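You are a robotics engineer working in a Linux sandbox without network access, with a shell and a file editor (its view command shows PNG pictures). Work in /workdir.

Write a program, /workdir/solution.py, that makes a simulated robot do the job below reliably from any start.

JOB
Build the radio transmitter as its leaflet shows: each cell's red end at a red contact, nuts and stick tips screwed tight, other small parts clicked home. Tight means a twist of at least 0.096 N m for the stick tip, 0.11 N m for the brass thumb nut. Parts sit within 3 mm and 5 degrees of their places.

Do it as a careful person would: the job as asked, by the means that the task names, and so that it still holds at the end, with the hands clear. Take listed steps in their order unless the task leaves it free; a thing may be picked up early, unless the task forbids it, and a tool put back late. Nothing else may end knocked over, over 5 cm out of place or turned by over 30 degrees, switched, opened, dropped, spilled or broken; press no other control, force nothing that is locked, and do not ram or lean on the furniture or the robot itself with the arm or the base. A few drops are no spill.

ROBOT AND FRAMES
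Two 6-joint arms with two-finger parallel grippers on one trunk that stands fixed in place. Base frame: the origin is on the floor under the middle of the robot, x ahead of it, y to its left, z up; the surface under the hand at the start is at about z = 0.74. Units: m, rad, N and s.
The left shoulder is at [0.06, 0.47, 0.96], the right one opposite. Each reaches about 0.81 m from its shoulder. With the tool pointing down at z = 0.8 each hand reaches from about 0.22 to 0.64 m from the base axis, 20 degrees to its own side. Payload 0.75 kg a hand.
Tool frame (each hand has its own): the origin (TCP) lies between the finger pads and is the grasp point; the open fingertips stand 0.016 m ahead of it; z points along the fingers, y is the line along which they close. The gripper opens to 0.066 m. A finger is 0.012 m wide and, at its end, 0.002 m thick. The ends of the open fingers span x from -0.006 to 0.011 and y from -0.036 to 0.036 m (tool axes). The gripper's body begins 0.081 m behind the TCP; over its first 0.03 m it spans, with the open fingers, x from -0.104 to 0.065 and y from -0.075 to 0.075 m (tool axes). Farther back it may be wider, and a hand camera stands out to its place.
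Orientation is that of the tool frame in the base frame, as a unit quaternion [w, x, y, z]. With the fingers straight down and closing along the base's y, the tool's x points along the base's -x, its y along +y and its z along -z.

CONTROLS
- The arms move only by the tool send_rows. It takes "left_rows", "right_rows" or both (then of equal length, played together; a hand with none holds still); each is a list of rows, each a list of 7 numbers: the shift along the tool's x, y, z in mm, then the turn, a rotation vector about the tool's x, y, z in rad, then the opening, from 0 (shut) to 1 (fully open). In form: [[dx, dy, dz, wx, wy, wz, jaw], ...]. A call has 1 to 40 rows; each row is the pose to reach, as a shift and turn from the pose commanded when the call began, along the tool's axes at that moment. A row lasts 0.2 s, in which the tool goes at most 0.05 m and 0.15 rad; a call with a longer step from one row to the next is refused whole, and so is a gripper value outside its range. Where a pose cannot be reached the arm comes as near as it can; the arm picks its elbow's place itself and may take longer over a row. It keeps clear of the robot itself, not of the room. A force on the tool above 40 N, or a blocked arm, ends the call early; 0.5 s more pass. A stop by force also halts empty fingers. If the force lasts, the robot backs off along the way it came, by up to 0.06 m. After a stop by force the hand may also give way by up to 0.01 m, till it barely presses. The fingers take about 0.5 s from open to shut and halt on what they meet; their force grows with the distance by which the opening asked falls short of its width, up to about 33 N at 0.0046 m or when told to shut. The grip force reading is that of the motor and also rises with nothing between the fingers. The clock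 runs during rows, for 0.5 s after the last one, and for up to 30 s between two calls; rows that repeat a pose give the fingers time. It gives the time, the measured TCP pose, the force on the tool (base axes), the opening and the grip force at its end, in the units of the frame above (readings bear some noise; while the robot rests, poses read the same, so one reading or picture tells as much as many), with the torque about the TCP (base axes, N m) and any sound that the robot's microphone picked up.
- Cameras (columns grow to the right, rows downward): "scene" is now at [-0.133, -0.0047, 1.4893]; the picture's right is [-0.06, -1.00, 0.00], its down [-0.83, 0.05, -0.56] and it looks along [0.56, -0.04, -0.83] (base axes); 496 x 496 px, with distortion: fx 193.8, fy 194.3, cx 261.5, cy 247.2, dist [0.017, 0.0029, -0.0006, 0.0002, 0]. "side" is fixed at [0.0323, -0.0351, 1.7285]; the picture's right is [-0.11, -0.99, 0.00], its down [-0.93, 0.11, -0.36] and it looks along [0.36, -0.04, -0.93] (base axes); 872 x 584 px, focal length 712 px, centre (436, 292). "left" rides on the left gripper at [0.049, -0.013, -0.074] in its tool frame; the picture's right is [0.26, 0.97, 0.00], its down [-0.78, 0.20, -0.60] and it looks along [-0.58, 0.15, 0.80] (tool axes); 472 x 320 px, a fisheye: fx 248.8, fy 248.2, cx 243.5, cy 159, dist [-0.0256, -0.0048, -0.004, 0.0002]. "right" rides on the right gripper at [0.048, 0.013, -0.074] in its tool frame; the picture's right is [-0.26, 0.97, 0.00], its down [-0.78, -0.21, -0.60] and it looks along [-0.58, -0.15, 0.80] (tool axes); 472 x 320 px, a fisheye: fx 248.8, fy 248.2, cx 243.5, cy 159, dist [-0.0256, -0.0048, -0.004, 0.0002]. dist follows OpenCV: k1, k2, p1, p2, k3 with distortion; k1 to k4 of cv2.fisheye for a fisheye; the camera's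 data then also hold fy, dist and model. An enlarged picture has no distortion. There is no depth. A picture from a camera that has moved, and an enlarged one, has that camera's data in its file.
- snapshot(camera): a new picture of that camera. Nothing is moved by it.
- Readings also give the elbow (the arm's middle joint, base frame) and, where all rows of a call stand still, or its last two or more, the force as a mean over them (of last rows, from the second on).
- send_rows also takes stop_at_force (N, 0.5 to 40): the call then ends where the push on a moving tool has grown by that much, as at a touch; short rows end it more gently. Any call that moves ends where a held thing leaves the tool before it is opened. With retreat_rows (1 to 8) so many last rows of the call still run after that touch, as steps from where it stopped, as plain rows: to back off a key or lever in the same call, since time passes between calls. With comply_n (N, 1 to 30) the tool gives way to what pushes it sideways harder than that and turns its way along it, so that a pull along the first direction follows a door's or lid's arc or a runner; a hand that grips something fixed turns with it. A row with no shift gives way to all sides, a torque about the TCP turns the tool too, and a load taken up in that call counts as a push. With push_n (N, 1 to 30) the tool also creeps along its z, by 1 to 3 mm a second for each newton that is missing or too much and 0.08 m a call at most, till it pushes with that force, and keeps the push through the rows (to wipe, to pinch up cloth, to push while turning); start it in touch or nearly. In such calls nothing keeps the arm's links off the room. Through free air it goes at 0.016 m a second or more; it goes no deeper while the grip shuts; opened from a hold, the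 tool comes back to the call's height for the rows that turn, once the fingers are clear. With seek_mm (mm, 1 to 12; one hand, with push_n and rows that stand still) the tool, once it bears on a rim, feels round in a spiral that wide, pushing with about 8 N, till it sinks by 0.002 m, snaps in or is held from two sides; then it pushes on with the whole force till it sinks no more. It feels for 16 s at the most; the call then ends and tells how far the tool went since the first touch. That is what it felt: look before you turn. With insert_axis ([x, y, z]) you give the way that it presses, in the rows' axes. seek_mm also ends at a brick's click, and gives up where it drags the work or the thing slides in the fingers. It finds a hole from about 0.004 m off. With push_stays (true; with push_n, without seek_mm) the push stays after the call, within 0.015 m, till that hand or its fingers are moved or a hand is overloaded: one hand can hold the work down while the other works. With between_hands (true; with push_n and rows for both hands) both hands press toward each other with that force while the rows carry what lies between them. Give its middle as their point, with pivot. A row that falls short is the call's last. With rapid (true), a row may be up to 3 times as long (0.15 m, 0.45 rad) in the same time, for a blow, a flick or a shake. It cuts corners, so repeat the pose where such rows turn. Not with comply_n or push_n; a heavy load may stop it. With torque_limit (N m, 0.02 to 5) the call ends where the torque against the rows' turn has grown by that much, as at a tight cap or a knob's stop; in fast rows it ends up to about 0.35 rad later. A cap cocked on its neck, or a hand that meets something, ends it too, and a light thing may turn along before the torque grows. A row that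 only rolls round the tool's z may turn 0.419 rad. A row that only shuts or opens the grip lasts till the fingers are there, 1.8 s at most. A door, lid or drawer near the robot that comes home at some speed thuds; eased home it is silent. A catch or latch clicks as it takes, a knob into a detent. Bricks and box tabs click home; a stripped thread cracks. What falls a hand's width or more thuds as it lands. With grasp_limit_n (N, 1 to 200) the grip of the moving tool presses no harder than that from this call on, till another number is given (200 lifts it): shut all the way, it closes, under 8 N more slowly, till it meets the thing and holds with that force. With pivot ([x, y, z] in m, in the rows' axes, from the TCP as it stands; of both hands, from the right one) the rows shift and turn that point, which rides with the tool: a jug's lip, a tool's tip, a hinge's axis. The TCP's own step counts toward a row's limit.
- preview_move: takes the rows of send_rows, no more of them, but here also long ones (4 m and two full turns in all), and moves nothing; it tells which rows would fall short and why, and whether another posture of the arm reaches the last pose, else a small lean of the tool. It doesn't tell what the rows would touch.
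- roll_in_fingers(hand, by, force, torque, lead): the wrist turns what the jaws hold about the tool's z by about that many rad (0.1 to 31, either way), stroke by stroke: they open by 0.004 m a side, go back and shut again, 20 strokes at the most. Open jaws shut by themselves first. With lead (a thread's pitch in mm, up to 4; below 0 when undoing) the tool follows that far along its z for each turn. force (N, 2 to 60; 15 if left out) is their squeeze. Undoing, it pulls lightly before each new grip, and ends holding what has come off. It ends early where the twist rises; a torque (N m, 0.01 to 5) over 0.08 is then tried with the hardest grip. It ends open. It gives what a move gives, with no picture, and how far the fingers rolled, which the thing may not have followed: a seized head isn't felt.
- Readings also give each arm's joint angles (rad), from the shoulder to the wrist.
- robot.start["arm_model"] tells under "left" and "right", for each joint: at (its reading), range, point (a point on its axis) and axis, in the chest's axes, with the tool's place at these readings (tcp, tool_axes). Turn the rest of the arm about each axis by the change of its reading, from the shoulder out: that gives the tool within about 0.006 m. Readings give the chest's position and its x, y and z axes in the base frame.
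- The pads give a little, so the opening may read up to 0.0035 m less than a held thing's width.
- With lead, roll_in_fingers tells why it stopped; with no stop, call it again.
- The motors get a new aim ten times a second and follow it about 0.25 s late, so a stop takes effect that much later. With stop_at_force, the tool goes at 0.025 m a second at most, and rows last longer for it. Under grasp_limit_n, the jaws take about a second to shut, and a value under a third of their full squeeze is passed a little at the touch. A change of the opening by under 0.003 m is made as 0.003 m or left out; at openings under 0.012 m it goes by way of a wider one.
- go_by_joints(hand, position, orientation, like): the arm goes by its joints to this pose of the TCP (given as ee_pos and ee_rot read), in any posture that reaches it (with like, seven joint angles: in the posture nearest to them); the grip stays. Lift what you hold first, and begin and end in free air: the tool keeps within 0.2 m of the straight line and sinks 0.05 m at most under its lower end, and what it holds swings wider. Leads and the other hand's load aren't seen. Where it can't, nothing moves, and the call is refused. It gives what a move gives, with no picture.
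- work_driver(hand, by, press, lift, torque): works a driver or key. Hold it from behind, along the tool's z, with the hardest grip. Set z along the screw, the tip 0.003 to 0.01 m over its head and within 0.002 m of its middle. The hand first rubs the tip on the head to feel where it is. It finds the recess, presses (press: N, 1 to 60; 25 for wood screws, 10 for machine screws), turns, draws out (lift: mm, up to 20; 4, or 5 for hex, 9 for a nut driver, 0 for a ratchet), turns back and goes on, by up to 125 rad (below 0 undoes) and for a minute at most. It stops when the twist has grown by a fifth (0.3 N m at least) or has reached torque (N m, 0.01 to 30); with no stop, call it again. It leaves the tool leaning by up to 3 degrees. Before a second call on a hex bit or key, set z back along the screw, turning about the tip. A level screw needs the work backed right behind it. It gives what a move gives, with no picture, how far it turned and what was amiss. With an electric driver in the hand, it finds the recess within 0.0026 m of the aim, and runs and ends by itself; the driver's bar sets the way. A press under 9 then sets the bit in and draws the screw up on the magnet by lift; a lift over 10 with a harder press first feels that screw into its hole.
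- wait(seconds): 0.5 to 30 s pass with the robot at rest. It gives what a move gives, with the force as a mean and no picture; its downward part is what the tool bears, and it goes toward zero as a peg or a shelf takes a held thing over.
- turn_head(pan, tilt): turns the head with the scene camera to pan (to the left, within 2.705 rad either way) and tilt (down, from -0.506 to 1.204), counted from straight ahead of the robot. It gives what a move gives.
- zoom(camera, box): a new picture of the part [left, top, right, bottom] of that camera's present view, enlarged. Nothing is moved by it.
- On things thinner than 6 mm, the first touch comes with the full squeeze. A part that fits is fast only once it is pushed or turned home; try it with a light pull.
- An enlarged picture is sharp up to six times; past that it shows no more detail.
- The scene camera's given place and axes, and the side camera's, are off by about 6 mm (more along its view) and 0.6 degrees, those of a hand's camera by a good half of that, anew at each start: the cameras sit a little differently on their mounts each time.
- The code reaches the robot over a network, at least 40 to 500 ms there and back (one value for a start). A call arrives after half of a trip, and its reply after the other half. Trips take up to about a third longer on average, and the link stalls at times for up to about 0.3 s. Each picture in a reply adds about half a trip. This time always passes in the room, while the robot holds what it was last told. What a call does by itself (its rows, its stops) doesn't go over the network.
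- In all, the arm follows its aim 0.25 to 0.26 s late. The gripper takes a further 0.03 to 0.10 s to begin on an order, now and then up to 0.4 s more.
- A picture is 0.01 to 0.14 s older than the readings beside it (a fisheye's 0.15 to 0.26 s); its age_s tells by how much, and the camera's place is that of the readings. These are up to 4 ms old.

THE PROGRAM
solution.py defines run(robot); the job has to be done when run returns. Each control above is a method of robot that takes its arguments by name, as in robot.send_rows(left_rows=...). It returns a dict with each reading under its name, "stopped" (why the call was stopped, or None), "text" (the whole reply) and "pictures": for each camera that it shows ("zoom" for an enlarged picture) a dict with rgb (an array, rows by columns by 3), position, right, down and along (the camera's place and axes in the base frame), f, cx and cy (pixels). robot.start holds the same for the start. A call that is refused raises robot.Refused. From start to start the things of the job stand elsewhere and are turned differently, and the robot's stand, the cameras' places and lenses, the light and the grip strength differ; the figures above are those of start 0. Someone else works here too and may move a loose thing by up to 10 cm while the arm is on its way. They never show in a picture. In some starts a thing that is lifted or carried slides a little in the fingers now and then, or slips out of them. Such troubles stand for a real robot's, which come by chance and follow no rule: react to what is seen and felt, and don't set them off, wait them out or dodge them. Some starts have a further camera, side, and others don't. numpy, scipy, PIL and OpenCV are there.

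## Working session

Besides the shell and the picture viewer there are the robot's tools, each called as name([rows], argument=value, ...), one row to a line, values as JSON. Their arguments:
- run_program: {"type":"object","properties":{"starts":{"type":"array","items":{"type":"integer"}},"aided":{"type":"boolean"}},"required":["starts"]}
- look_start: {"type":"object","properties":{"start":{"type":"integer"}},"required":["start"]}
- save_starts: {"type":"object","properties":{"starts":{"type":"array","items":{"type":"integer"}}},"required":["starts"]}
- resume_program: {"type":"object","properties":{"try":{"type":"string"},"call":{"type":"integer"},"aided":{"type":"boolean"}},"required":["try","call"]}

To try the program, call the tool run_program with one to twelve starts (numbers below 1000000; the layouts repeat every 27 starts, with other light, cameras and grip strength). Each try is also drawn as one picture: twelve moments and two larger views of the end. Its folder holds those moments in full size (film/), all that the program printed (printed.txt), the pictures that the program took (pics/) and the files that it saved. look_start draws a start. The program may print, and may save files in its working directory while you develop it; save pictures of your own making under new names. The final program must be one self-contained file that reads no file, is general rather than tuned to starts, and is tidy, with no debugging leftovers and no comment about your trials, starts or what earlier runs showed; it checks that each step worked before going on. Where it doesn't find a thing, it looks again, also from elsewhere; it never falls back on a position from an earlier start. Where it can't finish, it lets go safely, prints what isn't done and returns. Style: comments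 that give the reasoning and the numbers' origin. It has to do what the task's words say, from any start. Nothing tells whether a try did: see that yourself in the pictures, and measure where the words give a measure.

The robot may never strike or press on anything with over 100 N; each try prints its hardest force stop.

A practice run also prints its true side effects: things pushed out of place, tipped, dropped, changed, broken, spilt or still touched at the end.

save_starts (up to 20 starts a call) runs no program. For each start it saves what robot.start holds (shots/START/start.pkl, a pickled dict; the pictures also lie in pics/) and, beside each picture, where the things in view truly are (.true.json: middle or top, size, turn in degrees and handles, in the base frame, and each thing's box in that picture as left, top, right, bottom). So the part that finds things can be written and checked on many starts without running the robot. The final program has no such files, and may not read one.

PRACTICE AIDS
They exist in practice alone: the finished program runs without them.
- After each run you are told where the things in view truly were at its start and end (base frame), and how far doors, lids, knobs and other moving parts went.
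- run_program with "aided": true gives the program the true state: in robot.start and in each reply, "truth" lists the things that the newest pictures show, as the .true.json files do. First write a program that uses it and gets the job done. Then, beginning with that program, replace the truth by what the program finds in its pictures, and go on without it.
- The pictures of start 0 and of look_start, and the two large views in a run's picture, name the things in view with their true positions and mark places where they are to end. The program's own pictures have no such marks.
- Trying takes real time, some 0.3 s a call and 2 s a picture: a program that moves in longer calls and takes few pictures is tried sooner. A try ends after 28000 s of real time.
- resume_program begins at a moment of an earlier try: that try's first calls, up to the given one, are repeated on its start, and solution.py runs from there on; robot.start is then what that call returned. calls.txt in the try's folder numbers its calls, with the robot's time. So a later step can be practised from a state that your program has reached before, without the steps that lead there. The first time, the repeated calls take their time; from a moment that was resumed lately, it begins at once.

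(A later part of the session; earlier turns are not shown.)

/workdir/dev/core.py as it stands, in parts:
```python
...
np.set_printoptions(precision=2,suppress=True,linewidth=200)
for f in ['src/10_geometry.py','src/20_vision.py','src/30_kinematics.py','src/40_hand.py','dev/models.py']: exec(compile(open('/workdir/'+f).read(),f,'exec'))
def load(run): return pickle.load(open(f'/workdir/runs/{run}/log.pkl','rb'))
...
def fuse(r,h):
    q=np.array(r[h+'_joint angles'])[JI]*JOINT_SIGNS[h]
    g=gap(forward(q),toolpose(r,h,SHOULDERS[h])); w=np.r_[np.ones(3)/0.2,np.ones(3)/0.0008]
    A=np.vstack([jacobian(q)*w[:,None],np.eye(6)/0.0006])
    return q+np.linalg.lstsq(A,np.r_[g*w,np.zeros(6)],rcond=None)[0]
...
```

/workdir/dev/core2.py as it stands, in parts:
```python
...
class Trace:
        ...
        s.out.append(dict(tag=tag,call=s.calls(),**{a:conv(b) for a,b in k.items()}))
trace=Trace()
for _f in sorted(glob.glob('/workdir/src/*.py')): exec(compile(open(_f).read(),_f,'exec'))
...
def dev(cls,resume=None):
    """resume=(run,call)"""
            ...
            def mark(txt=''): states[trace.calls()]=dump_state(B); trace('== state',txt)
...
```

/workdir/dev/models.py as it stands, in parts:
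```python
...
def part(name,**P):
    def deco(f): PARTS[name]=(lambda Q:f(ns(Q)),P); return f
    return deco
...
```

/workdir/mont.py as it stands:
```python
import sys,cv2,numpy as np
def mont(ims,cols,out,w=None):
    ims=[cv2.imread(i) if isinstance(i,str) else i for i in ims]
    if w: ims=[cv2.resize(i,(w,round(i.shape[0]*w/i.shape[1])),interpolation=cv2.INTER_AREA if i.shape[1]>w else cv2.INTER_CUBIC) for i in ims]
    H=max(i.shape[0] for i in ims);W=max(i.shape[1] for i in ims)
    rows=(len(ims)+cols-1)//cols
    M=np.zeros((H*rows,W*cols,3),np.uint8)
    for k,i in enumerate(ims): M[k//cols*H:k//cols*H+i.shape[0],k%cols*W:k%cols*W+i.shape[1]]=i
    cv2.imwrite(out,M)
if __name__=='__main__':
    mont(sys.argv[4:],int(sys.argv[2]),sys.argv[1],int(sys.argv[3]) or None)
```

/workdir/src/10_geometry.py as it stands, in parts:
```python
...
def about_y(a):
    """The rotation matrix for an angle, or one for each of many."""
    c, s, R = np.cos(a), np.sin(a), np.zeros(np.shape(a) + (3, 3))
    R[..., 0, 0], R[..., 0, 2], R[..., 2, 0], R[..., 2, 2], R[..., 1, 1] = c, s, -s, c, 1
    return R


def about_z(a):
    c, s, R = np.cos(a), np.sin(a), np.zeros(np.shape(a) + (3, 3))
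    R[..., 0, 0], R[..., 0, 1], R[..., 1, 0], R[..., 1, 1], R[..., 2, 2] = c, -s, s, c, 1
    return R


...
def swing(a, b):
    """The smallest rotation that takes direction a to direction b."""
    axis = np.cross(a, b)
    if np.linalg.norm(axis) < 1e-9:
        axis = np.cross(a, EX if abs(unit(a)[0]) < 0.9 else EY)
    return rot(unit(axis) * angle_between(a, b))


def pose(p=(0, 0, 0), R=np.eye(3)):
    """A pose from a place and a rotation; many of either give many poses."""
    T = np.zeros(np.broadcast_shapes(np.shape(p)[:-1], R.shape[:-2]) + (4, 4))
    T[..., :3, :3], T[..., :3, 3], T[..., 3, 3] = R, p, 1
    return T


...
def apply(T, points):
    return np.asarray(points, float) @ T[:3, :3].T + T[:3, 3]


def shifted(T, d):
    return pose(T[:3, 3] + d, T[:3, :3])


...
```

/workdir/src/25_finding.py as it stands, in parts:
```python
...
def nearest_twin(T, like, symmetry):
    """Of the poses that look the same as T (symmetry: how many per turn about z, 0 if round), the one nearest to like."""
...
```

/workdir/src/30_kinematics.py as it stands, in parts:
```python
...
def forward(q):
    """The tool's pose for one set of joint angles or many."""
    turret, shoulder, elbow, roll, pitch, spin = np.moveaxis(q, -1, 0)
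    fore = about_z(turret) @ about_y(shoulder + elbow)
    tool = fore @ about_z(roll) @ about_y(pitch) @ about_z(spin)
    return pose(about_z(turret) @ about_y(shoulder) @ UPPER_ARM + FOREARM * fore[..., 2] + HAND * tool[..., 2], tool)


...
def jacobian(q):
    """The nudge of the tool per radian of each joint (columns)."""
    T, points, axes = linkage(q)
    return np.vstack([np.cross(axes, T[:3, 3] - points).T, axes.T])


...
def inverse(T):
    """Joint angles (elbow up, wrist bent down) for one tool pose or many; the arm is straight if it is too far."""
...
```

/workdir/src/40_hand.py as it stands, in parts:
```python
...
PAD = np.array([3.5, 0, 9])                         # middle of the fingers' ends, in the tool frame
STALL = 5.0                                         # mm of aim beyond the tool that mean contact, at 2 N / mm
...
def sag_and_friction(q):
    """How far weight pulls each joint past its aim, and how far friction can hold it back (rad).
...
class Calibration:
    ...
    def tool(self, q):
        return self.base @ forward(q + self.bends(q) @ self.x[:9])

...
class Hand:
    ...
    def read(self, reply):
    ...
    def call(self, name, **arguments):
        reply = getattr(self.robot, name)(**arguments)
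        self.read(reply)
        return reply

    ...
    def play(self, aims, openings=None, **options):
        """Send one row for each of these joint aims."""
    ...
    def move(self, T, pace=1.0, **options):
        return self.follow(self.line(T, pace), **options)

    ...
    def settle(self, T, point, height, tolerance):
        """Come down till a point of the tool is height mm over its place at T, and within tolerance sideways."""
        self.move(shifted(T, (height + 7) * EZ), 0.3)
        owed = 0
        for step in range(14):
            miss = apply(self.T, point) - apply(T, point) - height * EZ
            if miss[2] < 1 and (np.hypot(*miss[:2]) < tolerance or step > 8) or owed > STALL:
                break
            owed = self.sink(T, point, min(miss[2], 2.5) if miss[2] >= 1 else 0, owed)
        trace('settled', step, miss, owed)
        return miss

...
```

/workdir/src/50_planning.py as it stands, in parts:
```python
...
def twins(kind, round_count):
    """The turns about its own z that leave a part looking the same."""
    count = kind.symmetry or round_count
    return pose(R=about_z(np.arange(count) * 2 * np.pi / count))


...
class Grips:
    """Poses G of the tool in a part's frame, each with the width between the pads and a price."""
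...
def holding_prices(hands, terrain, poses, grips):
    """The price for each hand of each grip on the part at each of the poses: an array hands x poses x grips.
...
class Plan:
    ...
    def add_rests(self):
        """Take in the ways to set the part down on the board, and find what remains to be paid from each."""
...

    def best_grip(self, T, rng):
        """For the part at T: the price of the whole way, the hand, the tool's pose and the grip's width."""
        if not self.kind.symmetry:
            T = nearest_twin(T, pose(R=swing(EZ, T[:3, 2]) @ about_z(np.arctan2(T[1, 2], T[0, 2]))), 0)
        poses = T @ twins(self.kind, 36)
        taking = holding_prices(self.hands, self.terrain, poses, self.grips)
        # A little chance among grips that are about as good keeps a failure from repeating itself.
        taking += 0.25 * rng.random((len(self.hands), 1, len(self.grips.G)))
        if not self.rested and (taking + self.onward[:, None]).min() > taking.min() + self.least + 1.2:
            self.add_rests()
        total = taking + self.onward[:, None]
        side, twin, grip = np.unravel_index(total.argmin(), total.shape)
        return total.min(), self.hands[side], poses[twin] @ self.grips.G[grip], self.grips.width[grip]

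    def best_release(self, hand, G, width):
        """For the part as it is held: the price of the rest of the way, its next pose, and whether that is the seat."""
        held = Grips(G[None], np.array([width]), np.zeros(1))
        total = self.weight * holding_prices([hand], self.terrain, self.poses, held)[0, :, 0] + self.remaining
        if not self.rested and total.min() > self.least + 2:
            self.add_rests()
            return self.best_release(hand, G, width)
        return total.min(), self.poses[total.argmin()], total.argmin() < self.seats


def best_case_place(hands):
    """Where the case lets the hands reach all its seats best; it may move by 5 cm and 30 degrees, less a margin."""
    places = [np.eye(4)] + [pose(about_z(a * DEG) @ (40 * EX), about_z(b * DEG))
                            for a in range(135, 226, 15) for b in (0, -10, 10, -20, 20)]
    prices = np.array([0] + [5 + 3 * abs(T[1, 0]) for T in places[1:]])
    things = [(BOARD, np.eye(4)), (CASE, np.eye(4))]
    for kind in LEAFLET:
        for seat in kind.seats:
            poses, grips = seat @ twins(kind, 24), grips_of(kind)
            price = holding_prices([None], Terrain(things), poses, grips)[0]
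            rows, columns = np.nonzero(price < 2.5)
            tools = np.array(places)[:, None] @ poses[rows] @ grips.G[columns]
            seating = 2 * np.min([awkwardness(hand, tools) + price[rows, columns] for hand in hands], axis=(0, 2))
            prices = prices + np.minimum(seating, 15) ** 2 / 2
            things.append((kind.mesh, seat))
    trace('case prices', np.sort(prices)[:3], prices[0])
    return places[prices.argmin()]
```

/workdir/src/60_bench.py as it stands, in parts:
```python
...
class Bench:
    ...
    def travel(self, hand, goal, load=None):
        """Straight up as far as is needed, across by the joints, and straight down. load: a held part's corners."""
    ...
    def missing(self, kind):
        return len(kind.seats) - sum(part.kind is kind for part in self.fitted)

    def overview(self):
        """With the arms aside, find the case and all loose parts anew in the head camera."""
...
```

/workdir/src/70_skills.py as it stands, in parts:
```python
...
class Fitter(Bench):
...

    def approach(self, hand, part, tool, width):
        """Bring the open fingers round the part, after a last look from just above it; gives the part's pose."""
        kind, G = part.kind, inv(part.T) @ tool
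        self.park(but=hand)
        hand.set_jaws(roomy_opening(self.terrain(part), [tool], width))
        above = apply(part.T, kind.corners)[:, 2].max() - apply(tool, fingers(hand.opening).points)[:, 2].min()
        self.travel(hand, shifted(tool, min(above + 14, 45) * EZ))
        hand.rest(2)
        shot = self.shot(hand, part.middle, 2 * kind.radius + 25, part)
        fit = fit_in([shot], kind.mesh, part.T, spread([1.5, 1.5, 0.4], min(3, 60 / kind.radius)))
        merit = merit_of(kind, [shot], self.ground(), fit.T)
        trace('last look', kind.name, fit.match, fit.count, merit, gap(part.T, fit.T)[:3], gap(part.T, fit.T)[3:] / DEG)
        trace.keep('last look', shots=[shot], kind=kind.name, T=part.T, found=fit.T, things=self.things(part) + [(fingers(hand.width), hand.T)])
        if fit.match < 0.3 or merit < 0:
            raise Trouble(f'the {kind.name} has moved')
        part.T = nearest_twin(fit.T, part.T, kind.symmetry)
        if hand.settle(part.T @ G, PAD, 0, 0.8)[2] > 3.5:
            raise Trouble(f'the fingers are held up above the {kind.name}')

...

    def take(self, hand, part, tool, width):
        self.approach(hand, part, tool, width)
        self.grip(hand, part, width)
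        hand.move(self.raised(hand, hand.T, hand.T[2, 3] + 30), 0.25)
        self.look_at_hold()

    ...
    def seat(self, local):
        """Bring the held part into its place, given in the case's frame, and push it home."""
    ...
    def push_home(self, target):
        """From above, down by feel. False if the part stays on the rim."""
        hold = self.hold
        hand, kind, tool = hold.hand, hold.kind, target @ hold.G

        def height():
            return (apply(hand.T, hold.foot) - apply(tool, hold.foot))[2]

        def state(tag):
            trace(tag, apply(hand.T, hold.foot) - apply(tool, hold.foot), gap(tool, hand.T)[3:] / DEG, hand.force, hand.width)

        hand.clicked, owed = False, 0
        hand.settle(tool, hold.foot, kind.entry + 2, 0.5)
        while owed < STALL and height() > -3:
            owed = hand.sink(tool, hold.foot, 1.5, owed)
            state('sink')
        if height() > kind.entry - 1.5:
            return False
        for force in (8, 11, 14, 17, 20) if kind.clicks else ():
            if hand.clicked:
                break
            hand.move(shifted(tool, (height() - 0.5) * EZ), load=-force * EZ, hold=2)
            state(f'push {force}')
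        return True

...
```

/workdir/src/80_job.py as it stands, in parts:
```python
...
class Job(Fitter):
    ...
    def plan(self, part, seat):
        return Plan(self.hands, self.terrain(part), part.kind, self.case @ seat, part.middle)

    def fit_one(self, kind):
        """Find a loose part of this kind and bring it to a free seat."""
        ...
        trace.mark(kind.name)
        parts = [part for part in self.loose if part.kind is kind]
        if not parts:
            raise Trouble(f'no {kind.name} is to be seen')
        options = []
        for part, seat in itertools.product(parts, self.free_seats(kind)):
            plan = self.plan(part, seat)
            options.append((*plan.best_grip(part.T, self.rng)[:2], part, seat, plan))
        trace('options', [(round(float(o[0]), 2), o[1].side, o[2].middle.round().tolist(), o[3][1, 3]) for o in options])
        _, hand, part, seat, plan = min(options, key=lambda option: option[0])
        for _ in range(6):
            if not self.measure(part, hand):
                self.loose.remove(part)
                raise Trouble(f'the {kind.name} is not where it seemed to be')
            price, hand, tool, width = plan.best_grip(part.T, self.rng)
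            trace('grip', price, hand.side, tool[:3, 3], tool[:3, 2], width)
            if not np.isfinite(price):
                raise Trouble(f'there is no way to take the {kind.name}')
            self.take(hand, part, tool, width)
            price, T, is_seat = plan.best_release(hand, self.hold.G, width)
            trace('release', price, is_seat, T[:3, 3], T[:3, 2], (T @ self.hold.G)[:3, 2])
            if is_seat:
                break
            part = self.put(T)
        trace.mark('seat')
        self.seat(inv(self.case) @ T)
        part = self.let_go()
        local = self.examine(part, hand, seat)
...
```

```bash
cd /workdir && cat > /tmp/j.py <<'E'
exec(open('/workdir/dev/core2.py').read())
L=load(sys.argv[1])['log']; side=sys.argv[2]; a,b=map(int,sys.argv[3:5])
# reconstruct aims from rows
aim=None; prev=None
for i,l in enumerate(L):
    k=l['k']
    if l['name']=='go_by_joints' and k['hand']==side: aim=np.delete(k['like'],2)*JOINT_SIGNS[side]
    elif side+'_rows' in k and aim is not None:
        r=k[side+'_rows'][-1]; aim=inverse(forward(aim)@pose(r[:3],rot(r[3:6])))
    else: continue
    q=fuse(l['r'],side)
    if a<=i+1<=b: print(i+1,'daim',((aim-prev[0])*1000).round(1),'dq',((q-prev[1])*1000).round(1),'lag',((q-aim)*1000).round(0),'dp',(apply(forward(q),PAD)-apply(forward(prev[1]),PAD)).round(1))
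    prev=aim,q
print(q,sag_and_friction(q)[0]*1000,sag_and_friction(q)[1]*1000); print(jacobian(q)[:3].round(0))
E
python /tmp/j.py 030_start1 left 116 125;  python /tmp/j.py 030_start1 left 138 156
```

```text
116 daim [  8.7  44.5 -11.4 -18.9 -34.6  19.2] dq [  6.2  42.9  -0.1 -10.2 -33.5  11.8] lag [-1.  7.  6.  5.  9. -0.] dp [  0.3   1.4 -19.5]
117 daim [-5.4  5.9 -0.5 -0.  -8.3 -0. ] dq [-0.5  7.3 -1.7  0.2 -8.8 -2.9] lag [ 4.  9.  5.  6.  8. -3.] dp [ 0.4 -1.  -2.9]
118 daim [-1.6  5.7 -0.3 -0.  -4.8 -0. ] dq [-0.2  3.8  0.1 -0.7 -6.9  0. ] lag [ 5.  7.  5.  5.  6. -3.] dp [ 0.2 -0.7 -1.7]
119 daim [-1.1  4.2 -0.  -0.  -1.5 -0. ] dq [-2.   3.7 -0.2 -3.  -8.2  3.3] lag [ 4.  6.  5.  2. -1.  0.] dp [-0.6 -1.7 -1.6]
120 daim [ 7.8 -0.1 -0.1  0.   6.3  0. ] dq [ 3.4  0.8 -0.2 -4.9  1.3  8.9] lag [-0.  7.  5. -3. -5.  9.] dp [ 0.5  0.8 -0.4]
121 daim [-0.  -0.1 -0.   0.   4.5 -0. ] dq [ -0.   -0.1  -0.1   7.8   5.8 -14.5] lag [-0.  7.  5.  5. -4. -5.] dp [0.3 1.6 0. ]
122 daim [-4.3 -0.  -0.  -0.   0.5 -0. ] dq [ 0.4  0.  -0.1 -6.1  5.   9.6] lag [ 5.  7.  5. -1.  0.  4.] dp [-1.2  0.4 -0.1]
123 daim [-1.1  0.   0.  -0.  -3.7 -0. ] dq [-0.2  0.1 -0.2  0.2  1.8 -0.1] lag [ 6.  7.  5. -1.  6.  4.] dp [-0.2  0.2 -0. ]
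124 daim [-1.1  0.1  0.  -0.  -4.9 -0. ] dq [-0.8  0.1  0.1 -1.8 -1.9  0.1] lag [ 6.  7.  5. -3.  9.  4.] dp [-0.4 -0.7 -0.1]
125 daim [-0.   0.   0.  -0.  -3.8  0. ] dq [-3.6 -0.1 -0.   4.8 -7.1 -9.7] lag [ 2.  7.  5.  2.  5. -6.] dp [ 0.1 -1.8  0.2]
[-1.24  1.23  0.75  1.48  1.35 -0.31] [ 0.   25.18  6.17 -6.27 -1.59 -0.  ] [ 2.8  16.74  7.    2.5   3.5   2.5 ]
[[ 513.  -36.  -51.   42.  -17.   -0.]
 [ 384.  104.  146.  -68.  185.    0.]
 [  -0. -611. -308.  178.   74.    0.]]
138 daim [ -2.1  15.4 -17.4   6.2   1.9  -1.6] dq [ -0.5  19.1 -12.    4.6   0.8  -4.4] lag [ 3.  7. 17. -2. -6. -1.] dp [ 0.4  0.4 -7.8]
139 daim [ 0.   4.4 -0.2 -0.  -4.8  0. ] dq [ 0.2  9.3 -8.4  0.1  0.6  0. ] lag [ 3. 12.  9. -2. -0. -1.] dp [ 0.5 -0.3 -2.9]
140 daim [-0.   4.3 -0.1 -0.  -2.7  0. ] dq [-0.3  0.3  4.8 -0.1 -7.3  0.4] lag [ 3.  8. 14. -2. -5. -1.] dp [ 0.  -0.2 -1.6]
141 daim [ 0.   3.3 -0.   0.  -1.5  0. ] dq [ 0.2  0.7 -0.2 -0.2 -0.2  1.4] lag [ 3.  6. 14. -2. -3.  1.] dp [ 0.   0.1 -0.3]
142 daim [ 0.   2.7 -0.   0.  -1.2  0. ] dq [ 0.   0.4  2.1  0.  -4.9  0.3] lag [ 3.  3. 16. -2. -7.  1.] dp [ 0.3 -0.2 -0.8]
143 daim [ 0.  -0.   0.  -0.   2.4 -0. ] dq [-0.1  0.3  0.3  0.5  0.   4.7] lag [  3.   4.  16.  -2. -10.   6.] dp [-0.1  0.1 -0.3]
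144 daim [ 0.  -0.   0.  -0.   1.8 -0. ] dq [ 0.1  3.4 -0.1  0.1  1.9  0.1] lag [ 3.  7. 16. -2. -9.  6.] dp [-0.6  0.7 -2. ]
145 daim [-0.  0. -0. -0. -2. -0.] dq [-0.5  0.2  0.2 -0.2  2.4 -2.1] lag [ 3.  7. 16. -2. -5.  4.] dp [-0.7  0.2 -0.2]
146 daim [ 0.   0.  -0.   0.  -4.2 -0. ] dq [-0.4  3.4 -5.4 -0.   4.3 -1. ] lag [ 2. 11. 11. -2.  3.  3.] dp [-0.2 -0.2 -0.4]
147 daim [-0.   0.  -0.   0.  -4.2  0. ] dq [ 0.3  3.5 -4.1  0.1  0.3  0.1] lag [ 3. 14.  7. -2.  8.  3.] dp [ 0.5 -0.2 -0.8]
148 daim [-0.   2.7 -0.2 -0.  -4.6  0. ] dq [-0.1  4.1 -6.5 -0.  -0.  -0.1] lag [ 3. 16.  0. -2. 12.  2.] dp [ 0.7 -0.8 -0.5]
149 daim [-0.   2.6 -0.   0.  -0.6  0. ] dq [-0.3  0.6 -0.5  0.5 -5.1  0.1] lag [ 2. 14. -0. -1.  8.  3.] dp [ 0.8 -0.8 -0.2]
150 daim [0.  2.4 0.2 0.  3.5 0. ] dq [ 0.3  0.1  7.3 -0.  -5.3  0. ] lag [ 3. 11.  7. -1. -1.  3.] dp [-0.5  0.8 -2.2]
151 daim [ 0.   2.5  0.   0.  -0.1  0. ] dq [ 0.1  0.1 -0.2  0.   1.4  0. ] lag [ 3.  9.  7. -1.  0.  3.] dp [-0.2  0.2  0. ]
152 daim [-0.   2.6 -0.   0.  -1.   0. ] dq [-0.1  1.6 -0.2 -0.   0.1  0. ] lag [ 2.  8.  7. -1.  2.  3.] dp [-0.2  0.2 -0.9]
153 daim [-0.   2.6 -0.1  0.  -2.1  0. ] dq [ 0.1  2.1  0.8 -0.7 -2.8 -0.2] lag [ 3.  7.  7. -2.  1.  2.] dp [-0.  -0.  -1.4]
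154 daim [ 0.   2.6 -0.1 -0.  -2.2  0. ] dq [-0.2  0.3  0.2  0.6 -2.   1.2] lag [ 2.  5.  8. -2.  1.  4.] dp [ 0.2 -0.2 -0.2]
155 daim [  2.8 -25.2  33.1   3.9 -14.7   8.5] dq [ -0.6  -7.8  22.3   1.4 -17.6   1.8] lag [-1. 22. -3. -4. -2. -3.] dp [-0.8  1.  -2.1]
156 daim [ 0.8 42.5 -9.5  1.5  2.4  0.1] dq [ 0.  11.3 -4.5  0.1  1.8  3.7] lag [-2. -9.  2. -6. -2.  0.] dp [-0.8  0.8 -5.2]
[-1.24  1.23  0.75  1.48  1.35 -0.31] [ 0.   25.18  6.17 -6.27 -1.59 -0.  ] [ 2.8  16.74  7.    2.5   3.5   2.5 ]
[[ 513.  -36.  -51.   42.  -17.   -0.]
 [ 384.  104.  146.  -68.  185.    0.]
 [  -0. -611. -308.  178.   74.    0.]]
```

```bash
cd /workdir && python - <<'E'
s=open('src/50_planning.py').read()
old=s[s.index('    def best_grip('):s.index('def best_case_place')]
new='''    def best_grip(self, T, rng):
        """For the part at T: the price of the whole way, the hand, the twin of T that is meant, the grip and its width."""
        if not self.kind.symmetry:
            T = nearest_twin(T, pose(R=swing(EZ, T[:3, 2]) @ about_z(np.arctan2(T[1, 2], T[0, 2]))), 0)
        poses = T @ twins(self.kind, 36)
        taking = holding_prices(self.hands, self.terrain, poses, self.grips)
        # A little chance among grips that are about as good keeps a failure from repeating itself.
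        taking += 0.25 * rng.random((len(self.hands), 1, len(self.grips.G)))
        if not self.rested and (taking + self.onward[:, None]).min() > taking.min() + self.least + 1.2:
            self.add_rests()
        total = taking + self.onward[:, None]
        side, twin, grip = np.unravel_index(total.argmin(), total.shape)
        return total.min(), self.hands[side], poses[twin], self.grips.G[grip], self.grips.width[grip]

    def best_release(self, hold, meant):
        """For the part as it is held: the price of the rest of the way, its next pose, and whether that is the seat."""
        # The margins are there to take up a grip that is a little off the one that was meant.
        off = np.linalg.norm(apply(inv(hold.G), self.kind.corners) - apply(inv(meant), self.kind.corners), axis=1).max()
        held = Grips(np.array([hold.G, meant]), np.full(2, hold.width), np.array([0, 0.1 * off ** 2 / (1 + self.kind.radius / 30)]))
        total = self.weight * holding_prices([hold.hand], self.terrain, self.poses, held)[0].min(1) + self.remaining
        if not self.rested and total.min() > self.least + 3:
            self.add_rests()
            return self.best_release(hold, meant)
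        return total.min(), self.poses[total.argmin()], total.argmin() < self.seats


'''
s=s.replace(old,new)
open('src/50_planning.py','w').write(s)
s=open('src/80_job.py').read()
s=s.replace("price, hand, tool, width = plan.best_grip(part.T, self.rng)\n            trace('grip', price, hand.side, tool[:3, 3], tool[:3, 2], width)","price, hand, part.T, G, width = plan.best_grip(part.T, self.rng)\n            trace('grip', price, hand.side, (part.T @ G)[:3, 3], (part.T @ G)[:3, 2], width)")
s=s.replace("self.take(hand, part, tool, width)","self.take(hand, part, G, width)").replace("plan.best_release(hand, self.hold.G, width)","plan.best_release(self.hold, G)")
s=s.replace("o[3][1, 3])","round(o[3][1, 3]))")
open('src/80_job.py','w').write(s)
s=open('src/70_skills.py').read()
s=s.replace("def approach(self, hand, part, tool, width)","def approach(self, hand, part, G, width)").replace("kind, G = part.kind, inv(part.T) @ tool","kind, tool = part.kind, part.T @ G").replace("def take(self, hand, part, tool, width):\n        self.approach(hand, part, tool, width)","def take(self, hand, part, G, width):\n        self.approach(hand, part, G, width)")
s=s.replace("hand.settle(part.T @ G, PAD, 0, 0.8)","hand.settle(part.T @ G, PAD, 0.3, 1.0)").replace("kind.entry + 2, 0.5)","kind.entry + 2.5, 0.6)")
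open('src/70_skills.py','w').write(s)
s=open('src/40_hand.py').read()
s=s.replace("if miss[2] < 1 and (np.hypot(*miss[:2]) < tolerance or step > 8) or owed > STALL:","# Every step lets the arm creep down a little, so there is no use in going on for long.\n            if miss[2] < 1 and (np.hypot(*miss[:2]) < tolerance or step > 8 or miss[2] < -1) or owed > STALL:")
s=s.replace("min(miss[2], 2.5) if miss[2] >= 1 else 0","min(miss[2] - 0.5, 2.5) if miss[2] >= 1 else 0")
open('src/40_hand.py','w').write(s)
s=open('dev/core2.py').read()
s=s.replace("trace=Trace()","trace=Trace(); trace.quiet=('travel','stock','calib','from above')")
open('dev/core2.py','w').write(s)
E
cat > solution.py <<'E'
exec(open('/workdir/dev/core2.py').read())
@dev(Job,resume=('030_start1',179))
def run(B):
    for kind in LEAFLET[:5]:
        while B.missing(kind): B.fit_one(kind)
    B.overview(); trace.mark('end')
E
```

```text
(no output)
```

resume_program(try="030_start1", call=179, aided=true)

```text
start 1: the program crashed; ended at 546 s after 169 calls; force stops 0; side effects: none; picture: runs/031_start1/film.png
truly, at the start (base frame, m): stick unit middle [0.595, -0.07, 0.776], turned -98.0 degrees; stick unit middle [0.592, -0.288, 0.776], turned -64.0 degrees; transmitter cover middle [0.51, 0.185, 0.773], turned 0.0 degrees; lithium cell middle [0.286, 0.205, 0.757], turned 4.0 degrees; stick tip middle [0.32, -0.17, 0.758], turned -90.0 degrees; trim knob middle [0.594, -0.137, 0.756], turned -74.0 degrees; brass thumb nut middle [0.34, -0.299, 0.754], turned -76.0 degrees; lithium cell middle [0.331, 0.087, 0.757], turned -3.0 degrees; stick tip middle [0.431, -0.189, 0.755], turned 29.0 degrees; trim knob middle [0.571, -0.22, 0.756], turned -157.0 degrees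; brass thumb nut middle [0.475, -0.287, 0.754], turned -162.0 degrees; display module middle [0.357, -0.219, 0.757], turned 34.0 degrees; radio module middle [0.513, -0.147, 0.76], turned 124.0 degrees; transmitter aerial middle [0.435, -0.275, 0.794], turned -90.0 degrees; folded club t-shirt middle [0.43, -0.468, 0.771], turned -89.0 degrees; folded club t-shirt middle [0.438, -0.463, 0.75], turned -91.0 degrees
truly, at the end (base frame, m): stick unit middle [0.595, -0.07, 0.776], turned -98.0 degrees; stick unit middle [0.486, -0.073, 0.782], turned 89.0 degrees; transmitter cover middle [0.51, 0.185, 0.773], turned 0.0 degrees; lithium cell middle [0.436, -0.062, 0.766], turned -91.0 degrees; stick tip middle [0.32, -0.17, 0.758], turned -90.0 degrees; trim knob middle [0.594, -0.137, 0.756], turned -74.0 degrees; brass thumb nut middle [0.34, -0.299, 0.754], turned -76.0 degrees; lithium cell middle [0.438, 0.02, 0.766], turned -91.0 degrees; stick tip middle [0.43, -0.188, 0.754], turned 119.0 degrees; trim knob middle [0.571, -0.22, 0.756], turned -157.0 degrees; brass thumb nut middle [0.475, -0.287, 0.754], turned -162.0 degrees; display module middle [0.357, -0.219, 0.757], turned 34.0 degrees; radio module middle [0.513, -0.147, 0.76], turned 124.0 degrees; transmitter aerial middle [0.435, -0.275, 0.794], turned -90.0 degrees; transmitter case middle [0.481, -0.022, 0.773], turned -91.0 degrees; grey project board middle [0.455, -0.02, 0.75], turned -90.0 degrees
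calls 348 real 124 s
Traceback (most recent call last):
  File "<string>", line 68, in run
  File "solution.py", line 5, in run
    while B.missing(kind): B.fit_one(kind)
                           ~~~~~~~~~^^^^^^
  File "/workdir/src/80_job.py", line 41, in fit_one
    raise Trouble(f'there is no way to take the {kind.name}')
<run_path>.Trouble: there is no way to take the stick unit
```

```bash
cd /workdir && cat > dev/tr.sh <<'E'
#!/bin/bash
# tr.sh run [from [to]] : compact trace
awk -v a=${2:-0} -v b=${3:-99999} '$1>=a && $1<=b' /workdir/runs/$1*/trace.txt | grep -v -E "${X:-^$}" | sed -E 's/ +/ /g; s/\[ /[/g; s/ \]/]/g; s/np.float64//g' | cut -c1-${W:-150}
E
chmod +x dev/tr.sh; dev/tr.sh 031
```

```text
 182 overview case 0.79 [0.26 -0.35 -0. 0. -0. 0.]
 182 == state cell
 182 options [(2.15, 'left', [-197.0, 226.0, 6.0], -9)]
 190 measure cell 2 1.42 1.42 [-199.44 226.95 8.47] [1. 0.07 -0.]
 190 grip 1.56 left [-194.51 227.29 18.9] [-0.13 -0.01 -0.99] 18
 194 last look cell 0.85 240 0.85 [-0.14 -1.04 0.18] [-0. -1.25 -0.03]
 198 settled 3 [-0.18 0.25 0.02] 1.00
 199 gripped 16.80 18
 202 in hand cell 0.81 0.72 180 [0.04 -0.53 -0.17] [-0.09 1.36 0.06]
 202 release 1.53 False [-117.03 51.15 9.] [-0.87 -0.5 0.] [0.09 0.05 -0.99]
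 206 in hand cell 0.76 0.77 181 [-0.15 -0.06 0.22] [0.23 -0.8 0.02]
 210 settled 3 [-0.81 -0.65 0.21] 0.78
 221 measure cell 2 1.48 1.48 [-145.59 33.54 9.01] [-0.87 -0.5 0.01]
 221 grip 0.63 right [-143.71 34.63 20.35] [0.1 0.06 -0.99] 18
 229 last look cell 0.70 257 0.86 [0.5 -0.87 -0.03] [0.67 -1.21 0.23]
 234 settled 4 [0.57 -0.07 -0.87] 0
 235 gripped 16.80 18
 238 in hand cell 0.72 0.73 237 [-0.27 0.06 0.06] [-0.06 0.41 -0.02]
 238 release 0.62 True [-44.72 -7.1 17.6] [-0. -1. 0.] [0. 0.13 -0.99]
 238 == state seat
 243 in hand cell 0.70 0.64 219 [0.41 0.18 0.1] [0.03 -0.72 -0.05]
 244 case 0.75 1361 [-0.19 -0.62 -0.25] [0.03 -0.08 0.04]
 247 settled 2 [-0.61 -1.73 -1.52] 0
 248 sink [0.13 -1.12 12.19] [-0.39 0.29 -0.24] [-2.4 -3.3 2.4] 16.80
 249 sink [-1.31 0.38 10.48] [-0.4 0.25 0.1] [-2.1 -2.8 0.7] 16.80
 250 sink [1.3 2.15 10.13] [0.37 -0.28 0.15] [0.2 0.3 0.8] 16.80
 251 sink [0.06 0.55 7.56] [0.19 -0.1 -0.08] [-0.5 0.4 0.1] 16.80
 252 sink [-0.11 0.52 7.47] [0.18 -0.1 -0.04] [0.8 0.9 0.4] 16.80
 253 sink [-0.07 0.69 6.83] [0.23 -0.15 -0.05] [2.3 1.7 2.9] 16.80
 254 sink [-0.47 0.08 6.58] [-0.05 0.16 -0.01] [-1.9 -2.7 2.8] 16.80
 255 sink [-0.48 0.07 6.51] [-0.05 0.17 -0.01] [-0.8 -0.5 3.4] 16.80
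 256 push 8 [-0.39 0.12 4.62] [0.16 -0.11 0.06] [5.28 5.98 7.17] 16.80
 257 >> heard: snap
 257 push 11 [-0.95 -1.15 -0.07] [-0.18 0.11 0.06] [-0.22 0.45 9.79] 16.80
 265 case 0.76 1400 [-3.36 -2.8 -0.36] [-0.02 0.03 -0.74]
 272 case 0.81 1400 [0.4 0.46 -0.24] [0.03 -0.06 -0.08]
 272 examined cell [0.85, 0.85] 363 [-0.55 0.02 0.08] [-1.28 -0. 0.31]
 279 overview case 0.79 [0.6 0.3 0.01 0. -0. -0.]
 279 == state stick unit
 279 options [(2.55, 'right', [107.0, -268.0, 28.0], 52), (1.21, 'right', [107.0, -268.0, 28.0], -52), (3.85, 'right', [110.0, -50.0, 28.0], 52), (2.4
 286 measure stick unit 2 1.67 1.67 [108.02 -268.41 27.89] [-0. 0. 1.]
 286 grip 1.30 right [104.25 -260.75 28.15] [0.22 -0.45 -0.86] 46
 292 last look stick unit 0.66 420 0.60 [-0.29 0.31 0.32] [0.23 -0.21 -0.02]
 296 settled 3 [-0.23 0.03 -1.1] 0
 297 gripped 44.90 46
 300 in hand stick unit 0.70 0.71 420 [0.2 0.06 -0.19] [-0.08 -0.05 0.01]
 300 release 1.22 True [1.05 -53.95 5.5] [0. 0. 1.] [0.01 0.5 -0.87]
 300 == state seat
 306 in hand stick unit 0.69 0.79 355 [0.14 0.04 0.88] [-0.02 -2.36 -0.32]
 307 case 0.75 1400 [0.5 0.17 -0.46] [0.04 0.16 -0.13]
 310 settled 2 [-0.17 0.49 0.7] 0
 311 sink [-0.77 0.29 7.6] [-0.44 0.31 0.21] [-2.7 -2.5 0.] 44.90
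 312 sink [2.18 1.74 7.96] [-0.21 -0.43 -0.19] [0.5 0.6 1.1] 44.90
 313 sink [0.31 0.94 6.51] [-0.39 -0. 0.06] [-1.3 -2.2 1.] 44.90
 314 sink [0.45 0.54 5.9] [-0.37 0.06 0.03] [-1.1 -1.1 0.9] 44.90
 315 sink [0.46 0.32 5.39] [-0.38 0.07 -0.07] [-0.5 0.6 0.7] 44.90
 316 sink [0.22 0.66 3.92] [-0.35 -0.07 -0.12] [1.5 1.2 1.8] 44.90
 317 sink [-0.01 0.81 3.81] [-0.3 -0.05 -0.03] [0.7 1.2 1.5] 44.90
 325 case 0.73 1400 [0.03 0.19 0.05] [0.01 -0.14 0.]
 330 case 0.67 1400 [0.13 -0.43 0.02] [0.08 -0.01 0.05]
 330 examined stick unit [0.81, 0.8] 778 [-0.31 0.52 0.62] [0.09 0.21 0.09]
 337 overview case 0.77 [0.08 -0.1 -0. 0. -0. 0.]
 337 == state stick unit
 337 options [(inf, 'left', [110.0, -50.0, 28.0], 52)]
 348 measure stick unit 2 1.61 1.61 [110.14 -50.74 27.42] [0.01 0. 1.]
 348 grip inf left [106.7 -50.25 30.94] [-0.01 -0. -1.] 46
```

```bash
cd /workdir && python /tmp/j.py 031_start1 right 0 1 >/dev/null 2>&1; cat > solution.py <<'E'
exec(open('/workdir/dev/core2.py').read())
@dev(Job,resume=('031_start1',337))
def run(B):
    h=B.hands[1]
    T=pose((-60,-60,90),about_z(0.7)@about_y(-0.25)@np.diag([-1.,1,-1]))
    B.travel(h,T); h.move(shifted(T,-10*EZ),0.3)
    def step(tag,d,rows=1,wait=None):
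        q=h.q; p=apply(h.T,PAD)
        if wait: h.call('wait',seconds=wait)
        else: a=h.aim+np.array(d)/1000; h.play([a]*rows)
        trace(tag,d,'dq',((h.q-q)*1000).round(1),'lag',((h.q-h.aim)*1000).round(0),'dp',(apply(h.T,PAD)-p).round(1),h.force)
    Z=[0]*6
    for i in range(4): step('rest',Z)
    step('wait',Z,wait=1); step('wait',Z,wait=1)
    for i in range(3):
        step('q1',[0,3,0,0,0,0],2)
        step('wait',Z,wait=0.5); step('wait',Z,wait=0.5); step('rest',Z)
    for i in range(3):
        step('q4',[0,0,0,0,4,0],2); step('wait',Z,wait=0.5); step('rest',Z)
    for i in range(8): step('q1',[0,2,0,0,0,0],5)
    for i in range(6): step('q0',[1.5,0,0,0,0,0],5)
E
```

```text
(no output)
```

resume_program(try="031_start1", call=158)

```text
start 1: the program ran to its end; ended at 313 s after 43 calls; force stops 0; side effects: none; picture: runs/032_start1/film.png
truly, at the start (base frame, m): stick unit middle [0.595, -0.07, 0.776], turned -98.0 degrees; stick unit middle [0.592, -0.288, 0.776], turned -64.0 degrees; transmitter cover middle [0.51, 0.185, 0.773], turned 0.0 degrees; lithium cell middle [0.286, 0.205, 0.757], turned 4.0 degrees; stick tip middle [0.32, -0.17, 0.758], turned -90.0 degrees; trim knob middle [0.594, -0.137, 0.756], turned -74.0 degrees; brass thumb nut middle [0.34, -0.299, 0.754], turned -76.0 degrees; lithium cell middle [0.331, 0.087, 0.757], turned -3.0 degrees; stick tip middle [0.431, -0.189, 0.755], turned 29.0 degrees; trim knob middle [0.571, -0.22, 0.756], turned -157.0 degrees; brass thumb nut middle [0.475, -0.287, 0.754], turned -162.0 degrees; display module middle [0.357, -0.219, 0.757], turned 34.0 degrees; radio module middle [0.513, -0.147, 0.76], turned 124.0 degrees; transmitter aerial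 middle [0.435, -0.275, 0.794], turned -90.0 degrees; folded club t-shirt middle [0.43, -0.468, 0.771], turned -89.0 degrees; folded club t-shirt middle [0.438, -0.463, 0.75], turned -91.0 degrees
truly, at the end (base frame, m): stick unit middle [0.595, -0.07, 0.776], turned -98.0 degrees; stick unit middle [0.592, -0.288, 0.776], turned -64.0 degrees; transmitter cover middle [0.51, 0.185, 0.773], turned 0.0 degrees; lithium cell middle [0.286, 0.205, 0.757], turned 4.0 degrees; stick tip middle [0.32, -0.17, 0.758], turned -90.0 degrees; trim knob middle [0.594, -0.137, 0.756], turned -74.0 degrees; brass thumb nut middle [0.34, -0.299, 0.754], turned -76.0 degrees; lithium cell middle [0.44, 0.022, 0.766], turned -90.0 degrees; stick tip middle [0.43, -0.188, 0.754], turned 119.0 degrees; trim knob middle [0.571, -0.22, 0.756], turned -157.0 degrees; brass thumb nut middle [0.475, -0.287, 0.754], turned -162.0 degrees; display module middle [0.357, -0.219, 0.757], turned 34.0 degrees; radio module middle [0.513, -0.147, 0.76], turned 124.0 degrees; transmitter aerial middle [0.435, -0.275, 0.794], turned -90.0 degrees; grey project board middle [0.455, -0.02, 0.75], turned -90.0 degrees; transmitter case middle [0.484, -0.019, 0.773], turned -90.0 degrees
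calls 380 real 15 s
```

```bash
cd /workdir && dev/tr.sh 032; tail -3 runs/031_start1/calls.txt | cut -c1-100
```

```text
 340 rest [0, 0, 0, 0, 0, 0] dq [0.1 0.5 0.7 0. -0.6 0.1] lag [-6. 4. 6. 5. -1. -8.] dp [-0.2 -0.1 -0.4] [0.55 0.15 1.2]
 341 rest [0, 0, 0, 0, 0, 0] dq [0. 0.3 0.2 0.2 0.4 -0.] lag [-6. 4. 6. 5. -1. -8.] dp [-0.2 -0.1 -0.2] [0.38 -0.24 1.12]
 342 rest [0, 0, 0, 0, 0, 0] dq [-0.2 0.6 0.1 -0.1 -0.2 -0.] lag [-7. 4. 6. 5. -1. -8.] dp [0. -0.1 -0.3] [0.32 0.1 1.12]
 343 rest [0, 0, 0, 0, 0, 0] dq [0.1 0.2 0. -0.6 -0.1 0.2] lag [-6. 5. 7. 4. -1. -8.] dp [0. -0.1 -0.1] [0.19 -0.16 1.02]
 344 wait [0, 0, 0, 0, 0, 0] dq [0.4 0.2 0.7 0.1 -1.4 0.1] lag [-6. 5. 7. 5. -3. -7.] dp [-0.2 0.2 -0.3] [0.12 0.05 1.33]
 345 wait [0, 0, 0, 0, 0, 0] dq [0. 0.2 0.8 -0.2 0.3 0.] lag [-6. 5. 8. 4. -2. -7.] dp [-0.2 -0.3 -0.4] [-0.37 -0.91 0.98]
 346 q1 [0, 3, 0, 0, 0, 0] dq [0.6 4.8 -0.2 0.2 -0.7 2.5] lag [-5. 7. 8. 5. -3. -5.] dp [-0.6 -0.2 -2.5] [0. -0.6 1.1]
 347 wait [0, 0, 0, 0, 0, 0] dq [0.6 0.2 0. -0. -0.1 0.9] lag [-5. 7. 8. 5. -3. -4.] dp [-0.2 0.2 -0.1] [-0.23 -0.24 1.01]
 348 wait [0, 0, 0, 0, 0, 0] dq [0. 0.3 0.3 -0.2 0.6 0.] lag [-5. 7. 8. 4. -3. -4.] dp [-0.2 -0.2 -0.3] [0.07 -0.25 0.83]
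 349 rest [0, 0, 0, 0, 0, 0] dq [0.5 2.8 -0.3 -0.2 2.1 -0.4] lag [-4. 10. 8. 4. -0. -5.] dp [-0.6 -0.4 -1.5] [-1.02 -1. 0.81]
 350 q1 [0, 3, 0, 0, 0, 0] dq [0.3 0.1 0. -0.1 -0. 0.1] lag [-4. 7. 8. 4. -0. -4.] dp [-0.1 0.1 -0.1] [-1. -1.3 0.6]
 351 wait [0, 0, 0, 0, 0, 0] dq [-0. 0.1 0. 0. -0. 0.] lag [-4. 7. 8. 4. -1. -4.] dp [-0. -0. -0.1] [-0.77 -1.51 0.62]
 352 wait [0, 0, 0, 0, 0, 0] dq [0.1 0.1 -0.1 0. -0.1 0.] lag [-4. 7. 8. 4. -1. -4.] dp [-0. 0. -0.1] [-0.96 -1.09 0.71]
 353 rest [0, 0, 0, 0, 0, 0] dq [0.1 -0. 0.1 0. 0. 0.] lag [-4. 7. 8. 4. -1. -4.] dp [-0.1 0. -0.] [-0.86 -1.04 0.85]
 354 q1 [0, 3, 0, 0, 0, 0] dq [-0.1 1.6 -1.1 -0. 0.9 -0.] lag [-4. 6. 7. 4. 0. -4.] dp [0. -0.1 -0.6] [-0.9 -1.7 1.]
 355 wait [0, 0, 0, 0, 0, 0] dq [0.1 0.4 -0.5 0. 0.2 0.] lag [-4. 6. 6. 4. 1. -4.] dp [0. 0.1 -0.1] [-1.27 -1.41 0.77]
 356 wait [0, 0, 0, 0, 0, 0] dq [-0. 0.1 0. 0. -0. 0.] lag [-4. 7. 6. 4. 0. -4.] dp [-0. -0. -0.1] [-1.56 -1.54 0.61]
 357 rest [0, 0, 0, 0, 0, 0] dq [0.2 0. 0. -0.4 -0. 1.5] lag [-4. 7. 6. 4. 0. -3.] dp [-0.1 0. -0.] [-1.4 -1.63 0.79]
 358 q4 [0, 0, 0, 0, 4, 0] dq [0.1 0.3 0.2 -0.2 0.6 0.] lag [-4. 7. 7. 3. -3. -3.] dp [-0.2 -0.2 -0.3] [-0.1 -1. 0.3]
 359 wait [0, 0, 0, 0, 0, 0] dq [-0.1 0. 0.2 -0. 0. -0.] lag [-4. 7. 7. 3. -3. -3.] dp [-0. -0.1 -0.1] [0.05 -0.2 0.96]
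 360 rest [0, 0, 0, 0, 0, 0] dq [-0. -0.2 0.6 -0. -0.3 0.] lag [-4. 7. 7. 3. -3. -3.] dp [-0.1 -0.1 -0.1] [-0.09 -0.19 0.53]
 361 q4 [0, 0, 0, 0, 4, 0] dq [0.1 0.6 -0.7 -6.6 7.4 5.5] lag [-4. 7. 7. -3. 0. 3.] dp [-0.1 -1.6 -0.4] [-1.2 -1.9 0.8]
 362 wait [0, 0, 0, 0, 0, 0] dq [0.1 0.2 0.1 0. -0.1 0.] lag [-3. 8. 7. -3. 0. 3.] dp [-0.1 -0. -0.1] [-1.2 -1.65 0.7]
 363 rest [0, 0, 0, 0, 0, 0] dq [0. 0. 0. 0. 0. 0.] lag [-3. 8. 7. -3. 0. 3.] dp [0. 0. 0.] [-1. -1.55 0.52]
 364 q4 [0, 0, 0, 0, 4, 0] dq [0.1 0.3 0.2 0.3 0.3 -0.] lag [-3. 8. 7. -3. -3. 3.] dp [-0.2 -0.1 -0.2] [0.5 0.1 0.3]
 365 wait [0, 0, 0, 0, 0, 0] dq [0. 0. -0.1 0. 0.7 0.] lag [-3. 8. 7. -3. -3. 3.] dp [-0.1 -0.1 -0.] [-0.22 -0.19 0.35]
 366 rest [0, 0, 0, 0, 0, 0] dq [0. 0.2 0.2 0. -0. 0.] lag [-3. 8. 7. -3. -3. 3.] dp [-0.1 -0.1 -0.1] [-0.19 -0.63 0.52]
 367 q1 [0, 2, 0, 0, 0, 0] dq [1.7 0.2 2.7 -2. -0.3 -1.1] lag [-2. 6. 10. -5. -3. 2.] dp [-1.1 -0.3 -0.9] [-0.16 -0.32 0.56]
 368 q1 [0, 2, 0, 0, 0, 0] dq [0.1 1. -0.4 0. -0.1 0.] lag [-2. 5. 9. -5. -3. 2.] dp [-0. 0.1 -0.4] [-0.53 -1.12 0.65]
 369 q1 [0, 2, 0, 0, 0, 0] dq [-0.1 6.2 -1.6 6.7 5.9 -0.6] lag [-2. 9. 8. 2. 3. 1.] dp [-1.8 -0.6 -3.1] [-2.1 -2.74 0.66]
 370 q1 [0, 2, 0, 0, 0, 0] dq [0.1 1.1 -1.2 0.1 0.1 -2.] lag [-2. 8. 7. 2. 3. -1.] dp [0.1 0.2 -0.2] [-2.12 -2.18 0.42]
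 371 q1 [0, 2, 0, 0, 0, 0] dq [0.1 1.5 0.2 0. -1.7 0.1] lag [-2. 8. 7. 2. 1. -1.] dp [-0. 0. -0.8] [-0.74 -1.08 1.08]
 372 q1 [0, 2, 0, 0, 0, 0] dq [0.1 2.8 0.5 0.3 -5.7 0.1] lag [-1. 9. 7. 2. -4. -1.] dp [0.2 0.5 -1.4] [0.33 0.24 1.08]
 373 q1 [0, 2, 0, 0, 0, 0] dq [-0.1 0.1 0.2 0.3 -0. 0.5] lag [-1. 7. 8. 3. -4. -0.] dp [-0.1 -0.1 -0.1] [-0.34 -0.44 0.41]
 374 q1 [0, 2, 0, 0, 0, 0] dq [0.3 0.2 0.2 0.1 -0. 0.1] lag [-1. 5. 8. 3. -4. -0.] dp [-0.2 0. -0.1] [-0.02 -0.25 0.83]
 375 q0 [1.5, 0, 0, 0, 0, 0] dq [-0. 1. 0.5 -0.2 -0.9 0.] lag [-3. 6. 8. 2. -5. -0.] dp [-0.1 -0.1 -0.6] [-0.64 -0.8 0.75]
 376 q0 [1.5, 0, 0, 0, 0, 0] dq [-0.2 3.4 -0.6 -0.2 1.3 -5.2] lag [-4. 9. 8. 2. -4. -5.] dp [-0.3 -0.6 -1.7] [-1.58 -1.85 0.71]
 377 q0 [1.5, 0, 0, 0, 0, 0] dq [2.9 0.3 -0. -0.5 -0.1 5.] lag [-3. 10. 8. 2. -4. -0.] dp [-1.1 1. -0.1] [-1.39 -1.9 0.66]
 378 q0 [1.5, 0, 0, 0, 0, 0] dq [2. 1. -0.5 0.8 0.1 1.9] lag [-2. 11. 7. 3. -4. 2.] dp [-0.9 0.8 -0.4] [-1.01 -1.7 0.66]
 379 q0 [1.5, 0, 0, 0, 0, 0] dq [-0. 0.3 -2.9 -0.7 7. -5.6] lag [-4. 11. 4. 2. 3. -4.] dp [-0.1 -0.5 0.4] [-1.86 -2.19 0.28]
 380 q0 [1.5, 0, 0, 0, 0, 0] dq [1.7 0. -0. -0.1 0. -0.] lag [-4. 11. 4. 2. 3. -4.] dp [-0.7 0.6 -0.] [-0.55 -1.19 0.55]
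346 544.9 s send_rows
347 545.8 s send_rows
348 545.9 s zoom
```

```bash
cd /workdir && python - <<'E'
exec(open('/workdir/dev/core2.py').read())
for run in ('030_start1','031_start1'):
    L=load(run)['log']; prev={}; out=[]
    for l in L:
        for side in ('left','right'):
            if side+'_rows' in l['k']:
                r=l['r']; z=r[side+'_ee_pos'][2]*1000
                if side in prev and z<prev[side]-1: out.append((round(prev[side]-z),r[side+'_contact_force'][2],r.get(side+'_mean force',[0,0,9])[2]))
                prev[side]=z
    print(' '.join('%d:%.1f'%(a,b if c==9 else c) for a,b,c in out))
print([k for k in r if k.startswith('left') or k.startswith('right')])
E
```

```text
34:1.1 6:-2.1 12:-1.7 19:-1.6 33:1.2 17:0.3 23:-1.4 6:-1.0 36:0.2 20:1.4 3:-1.2 31:-1.2 2:0.1 2:0.6 1:-1.6 13:-1.2 26:0.1 17:0.8 49:-0.9 21:0.9 1:0.2 4:0.8 167:0.6 12:0.1 29:-1.0 4:-0.3 22:1.4 20:0.2 3:0.5 2:1.0 2:1.3 4:-0.4 12:1.6 8:0.2 3:-0.2 2:0.0 2:-0.4 2:-0.7 2:1.7 2:3.4 5:8.0 1:-0.4 16:-1.3 32:-0.6 32:1.7 1:0.6 104:0.0 69:0.9 10:0.2 28:-1.2 21:0.5 2:1.0 3:1.1 1:1.2 2:1.1 15:0.5 16:0.8
69:0.6 9:1.0 29:-1.7 20:0.7 3:1.6 2:0.6 1:0.8 5:0.0 20:-0.2 2:-0.4 1:0.7 50:-1.8 209:1.3 20:1.6 4:1.3 4:0.5 1:0.0 13:1.3 6:0.5 3:0.9 5:0.8 2:2.4 2:0.7 3:0.1 2:7.2 5:9.8 42:0.3 49:1.5 1:0.2 140:0.3 12:0.5 59:0.6 37:2.0 3:1.6 2:0.6 4:1.1 33:0.3 205:0.9 4:0.4 3:0.3 3:0.3 1:0.0 2:1.0 1:1.8 2:-0.8 19:-1.2 3:-0.2 119:1.5 30:1.3 68:-0.2 64:1.0
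['left_ee_pos', 'left_ee_rot', 'left_contact_force', 'left_mean force', 'left_ft_torque', 'left_gripper_width', 'left_finger_force', 'left_joint angles', 'left_elbow', 'right_ee_pos', 'right_ee_rot', 'right_contact_force', 'right_mean force', 'right_ft_torque', 'right_gripper_width', 'right_finger_force', 'right_joint angles', 'right_elbow', "left joints allow a turn about the tool's z of"]
```

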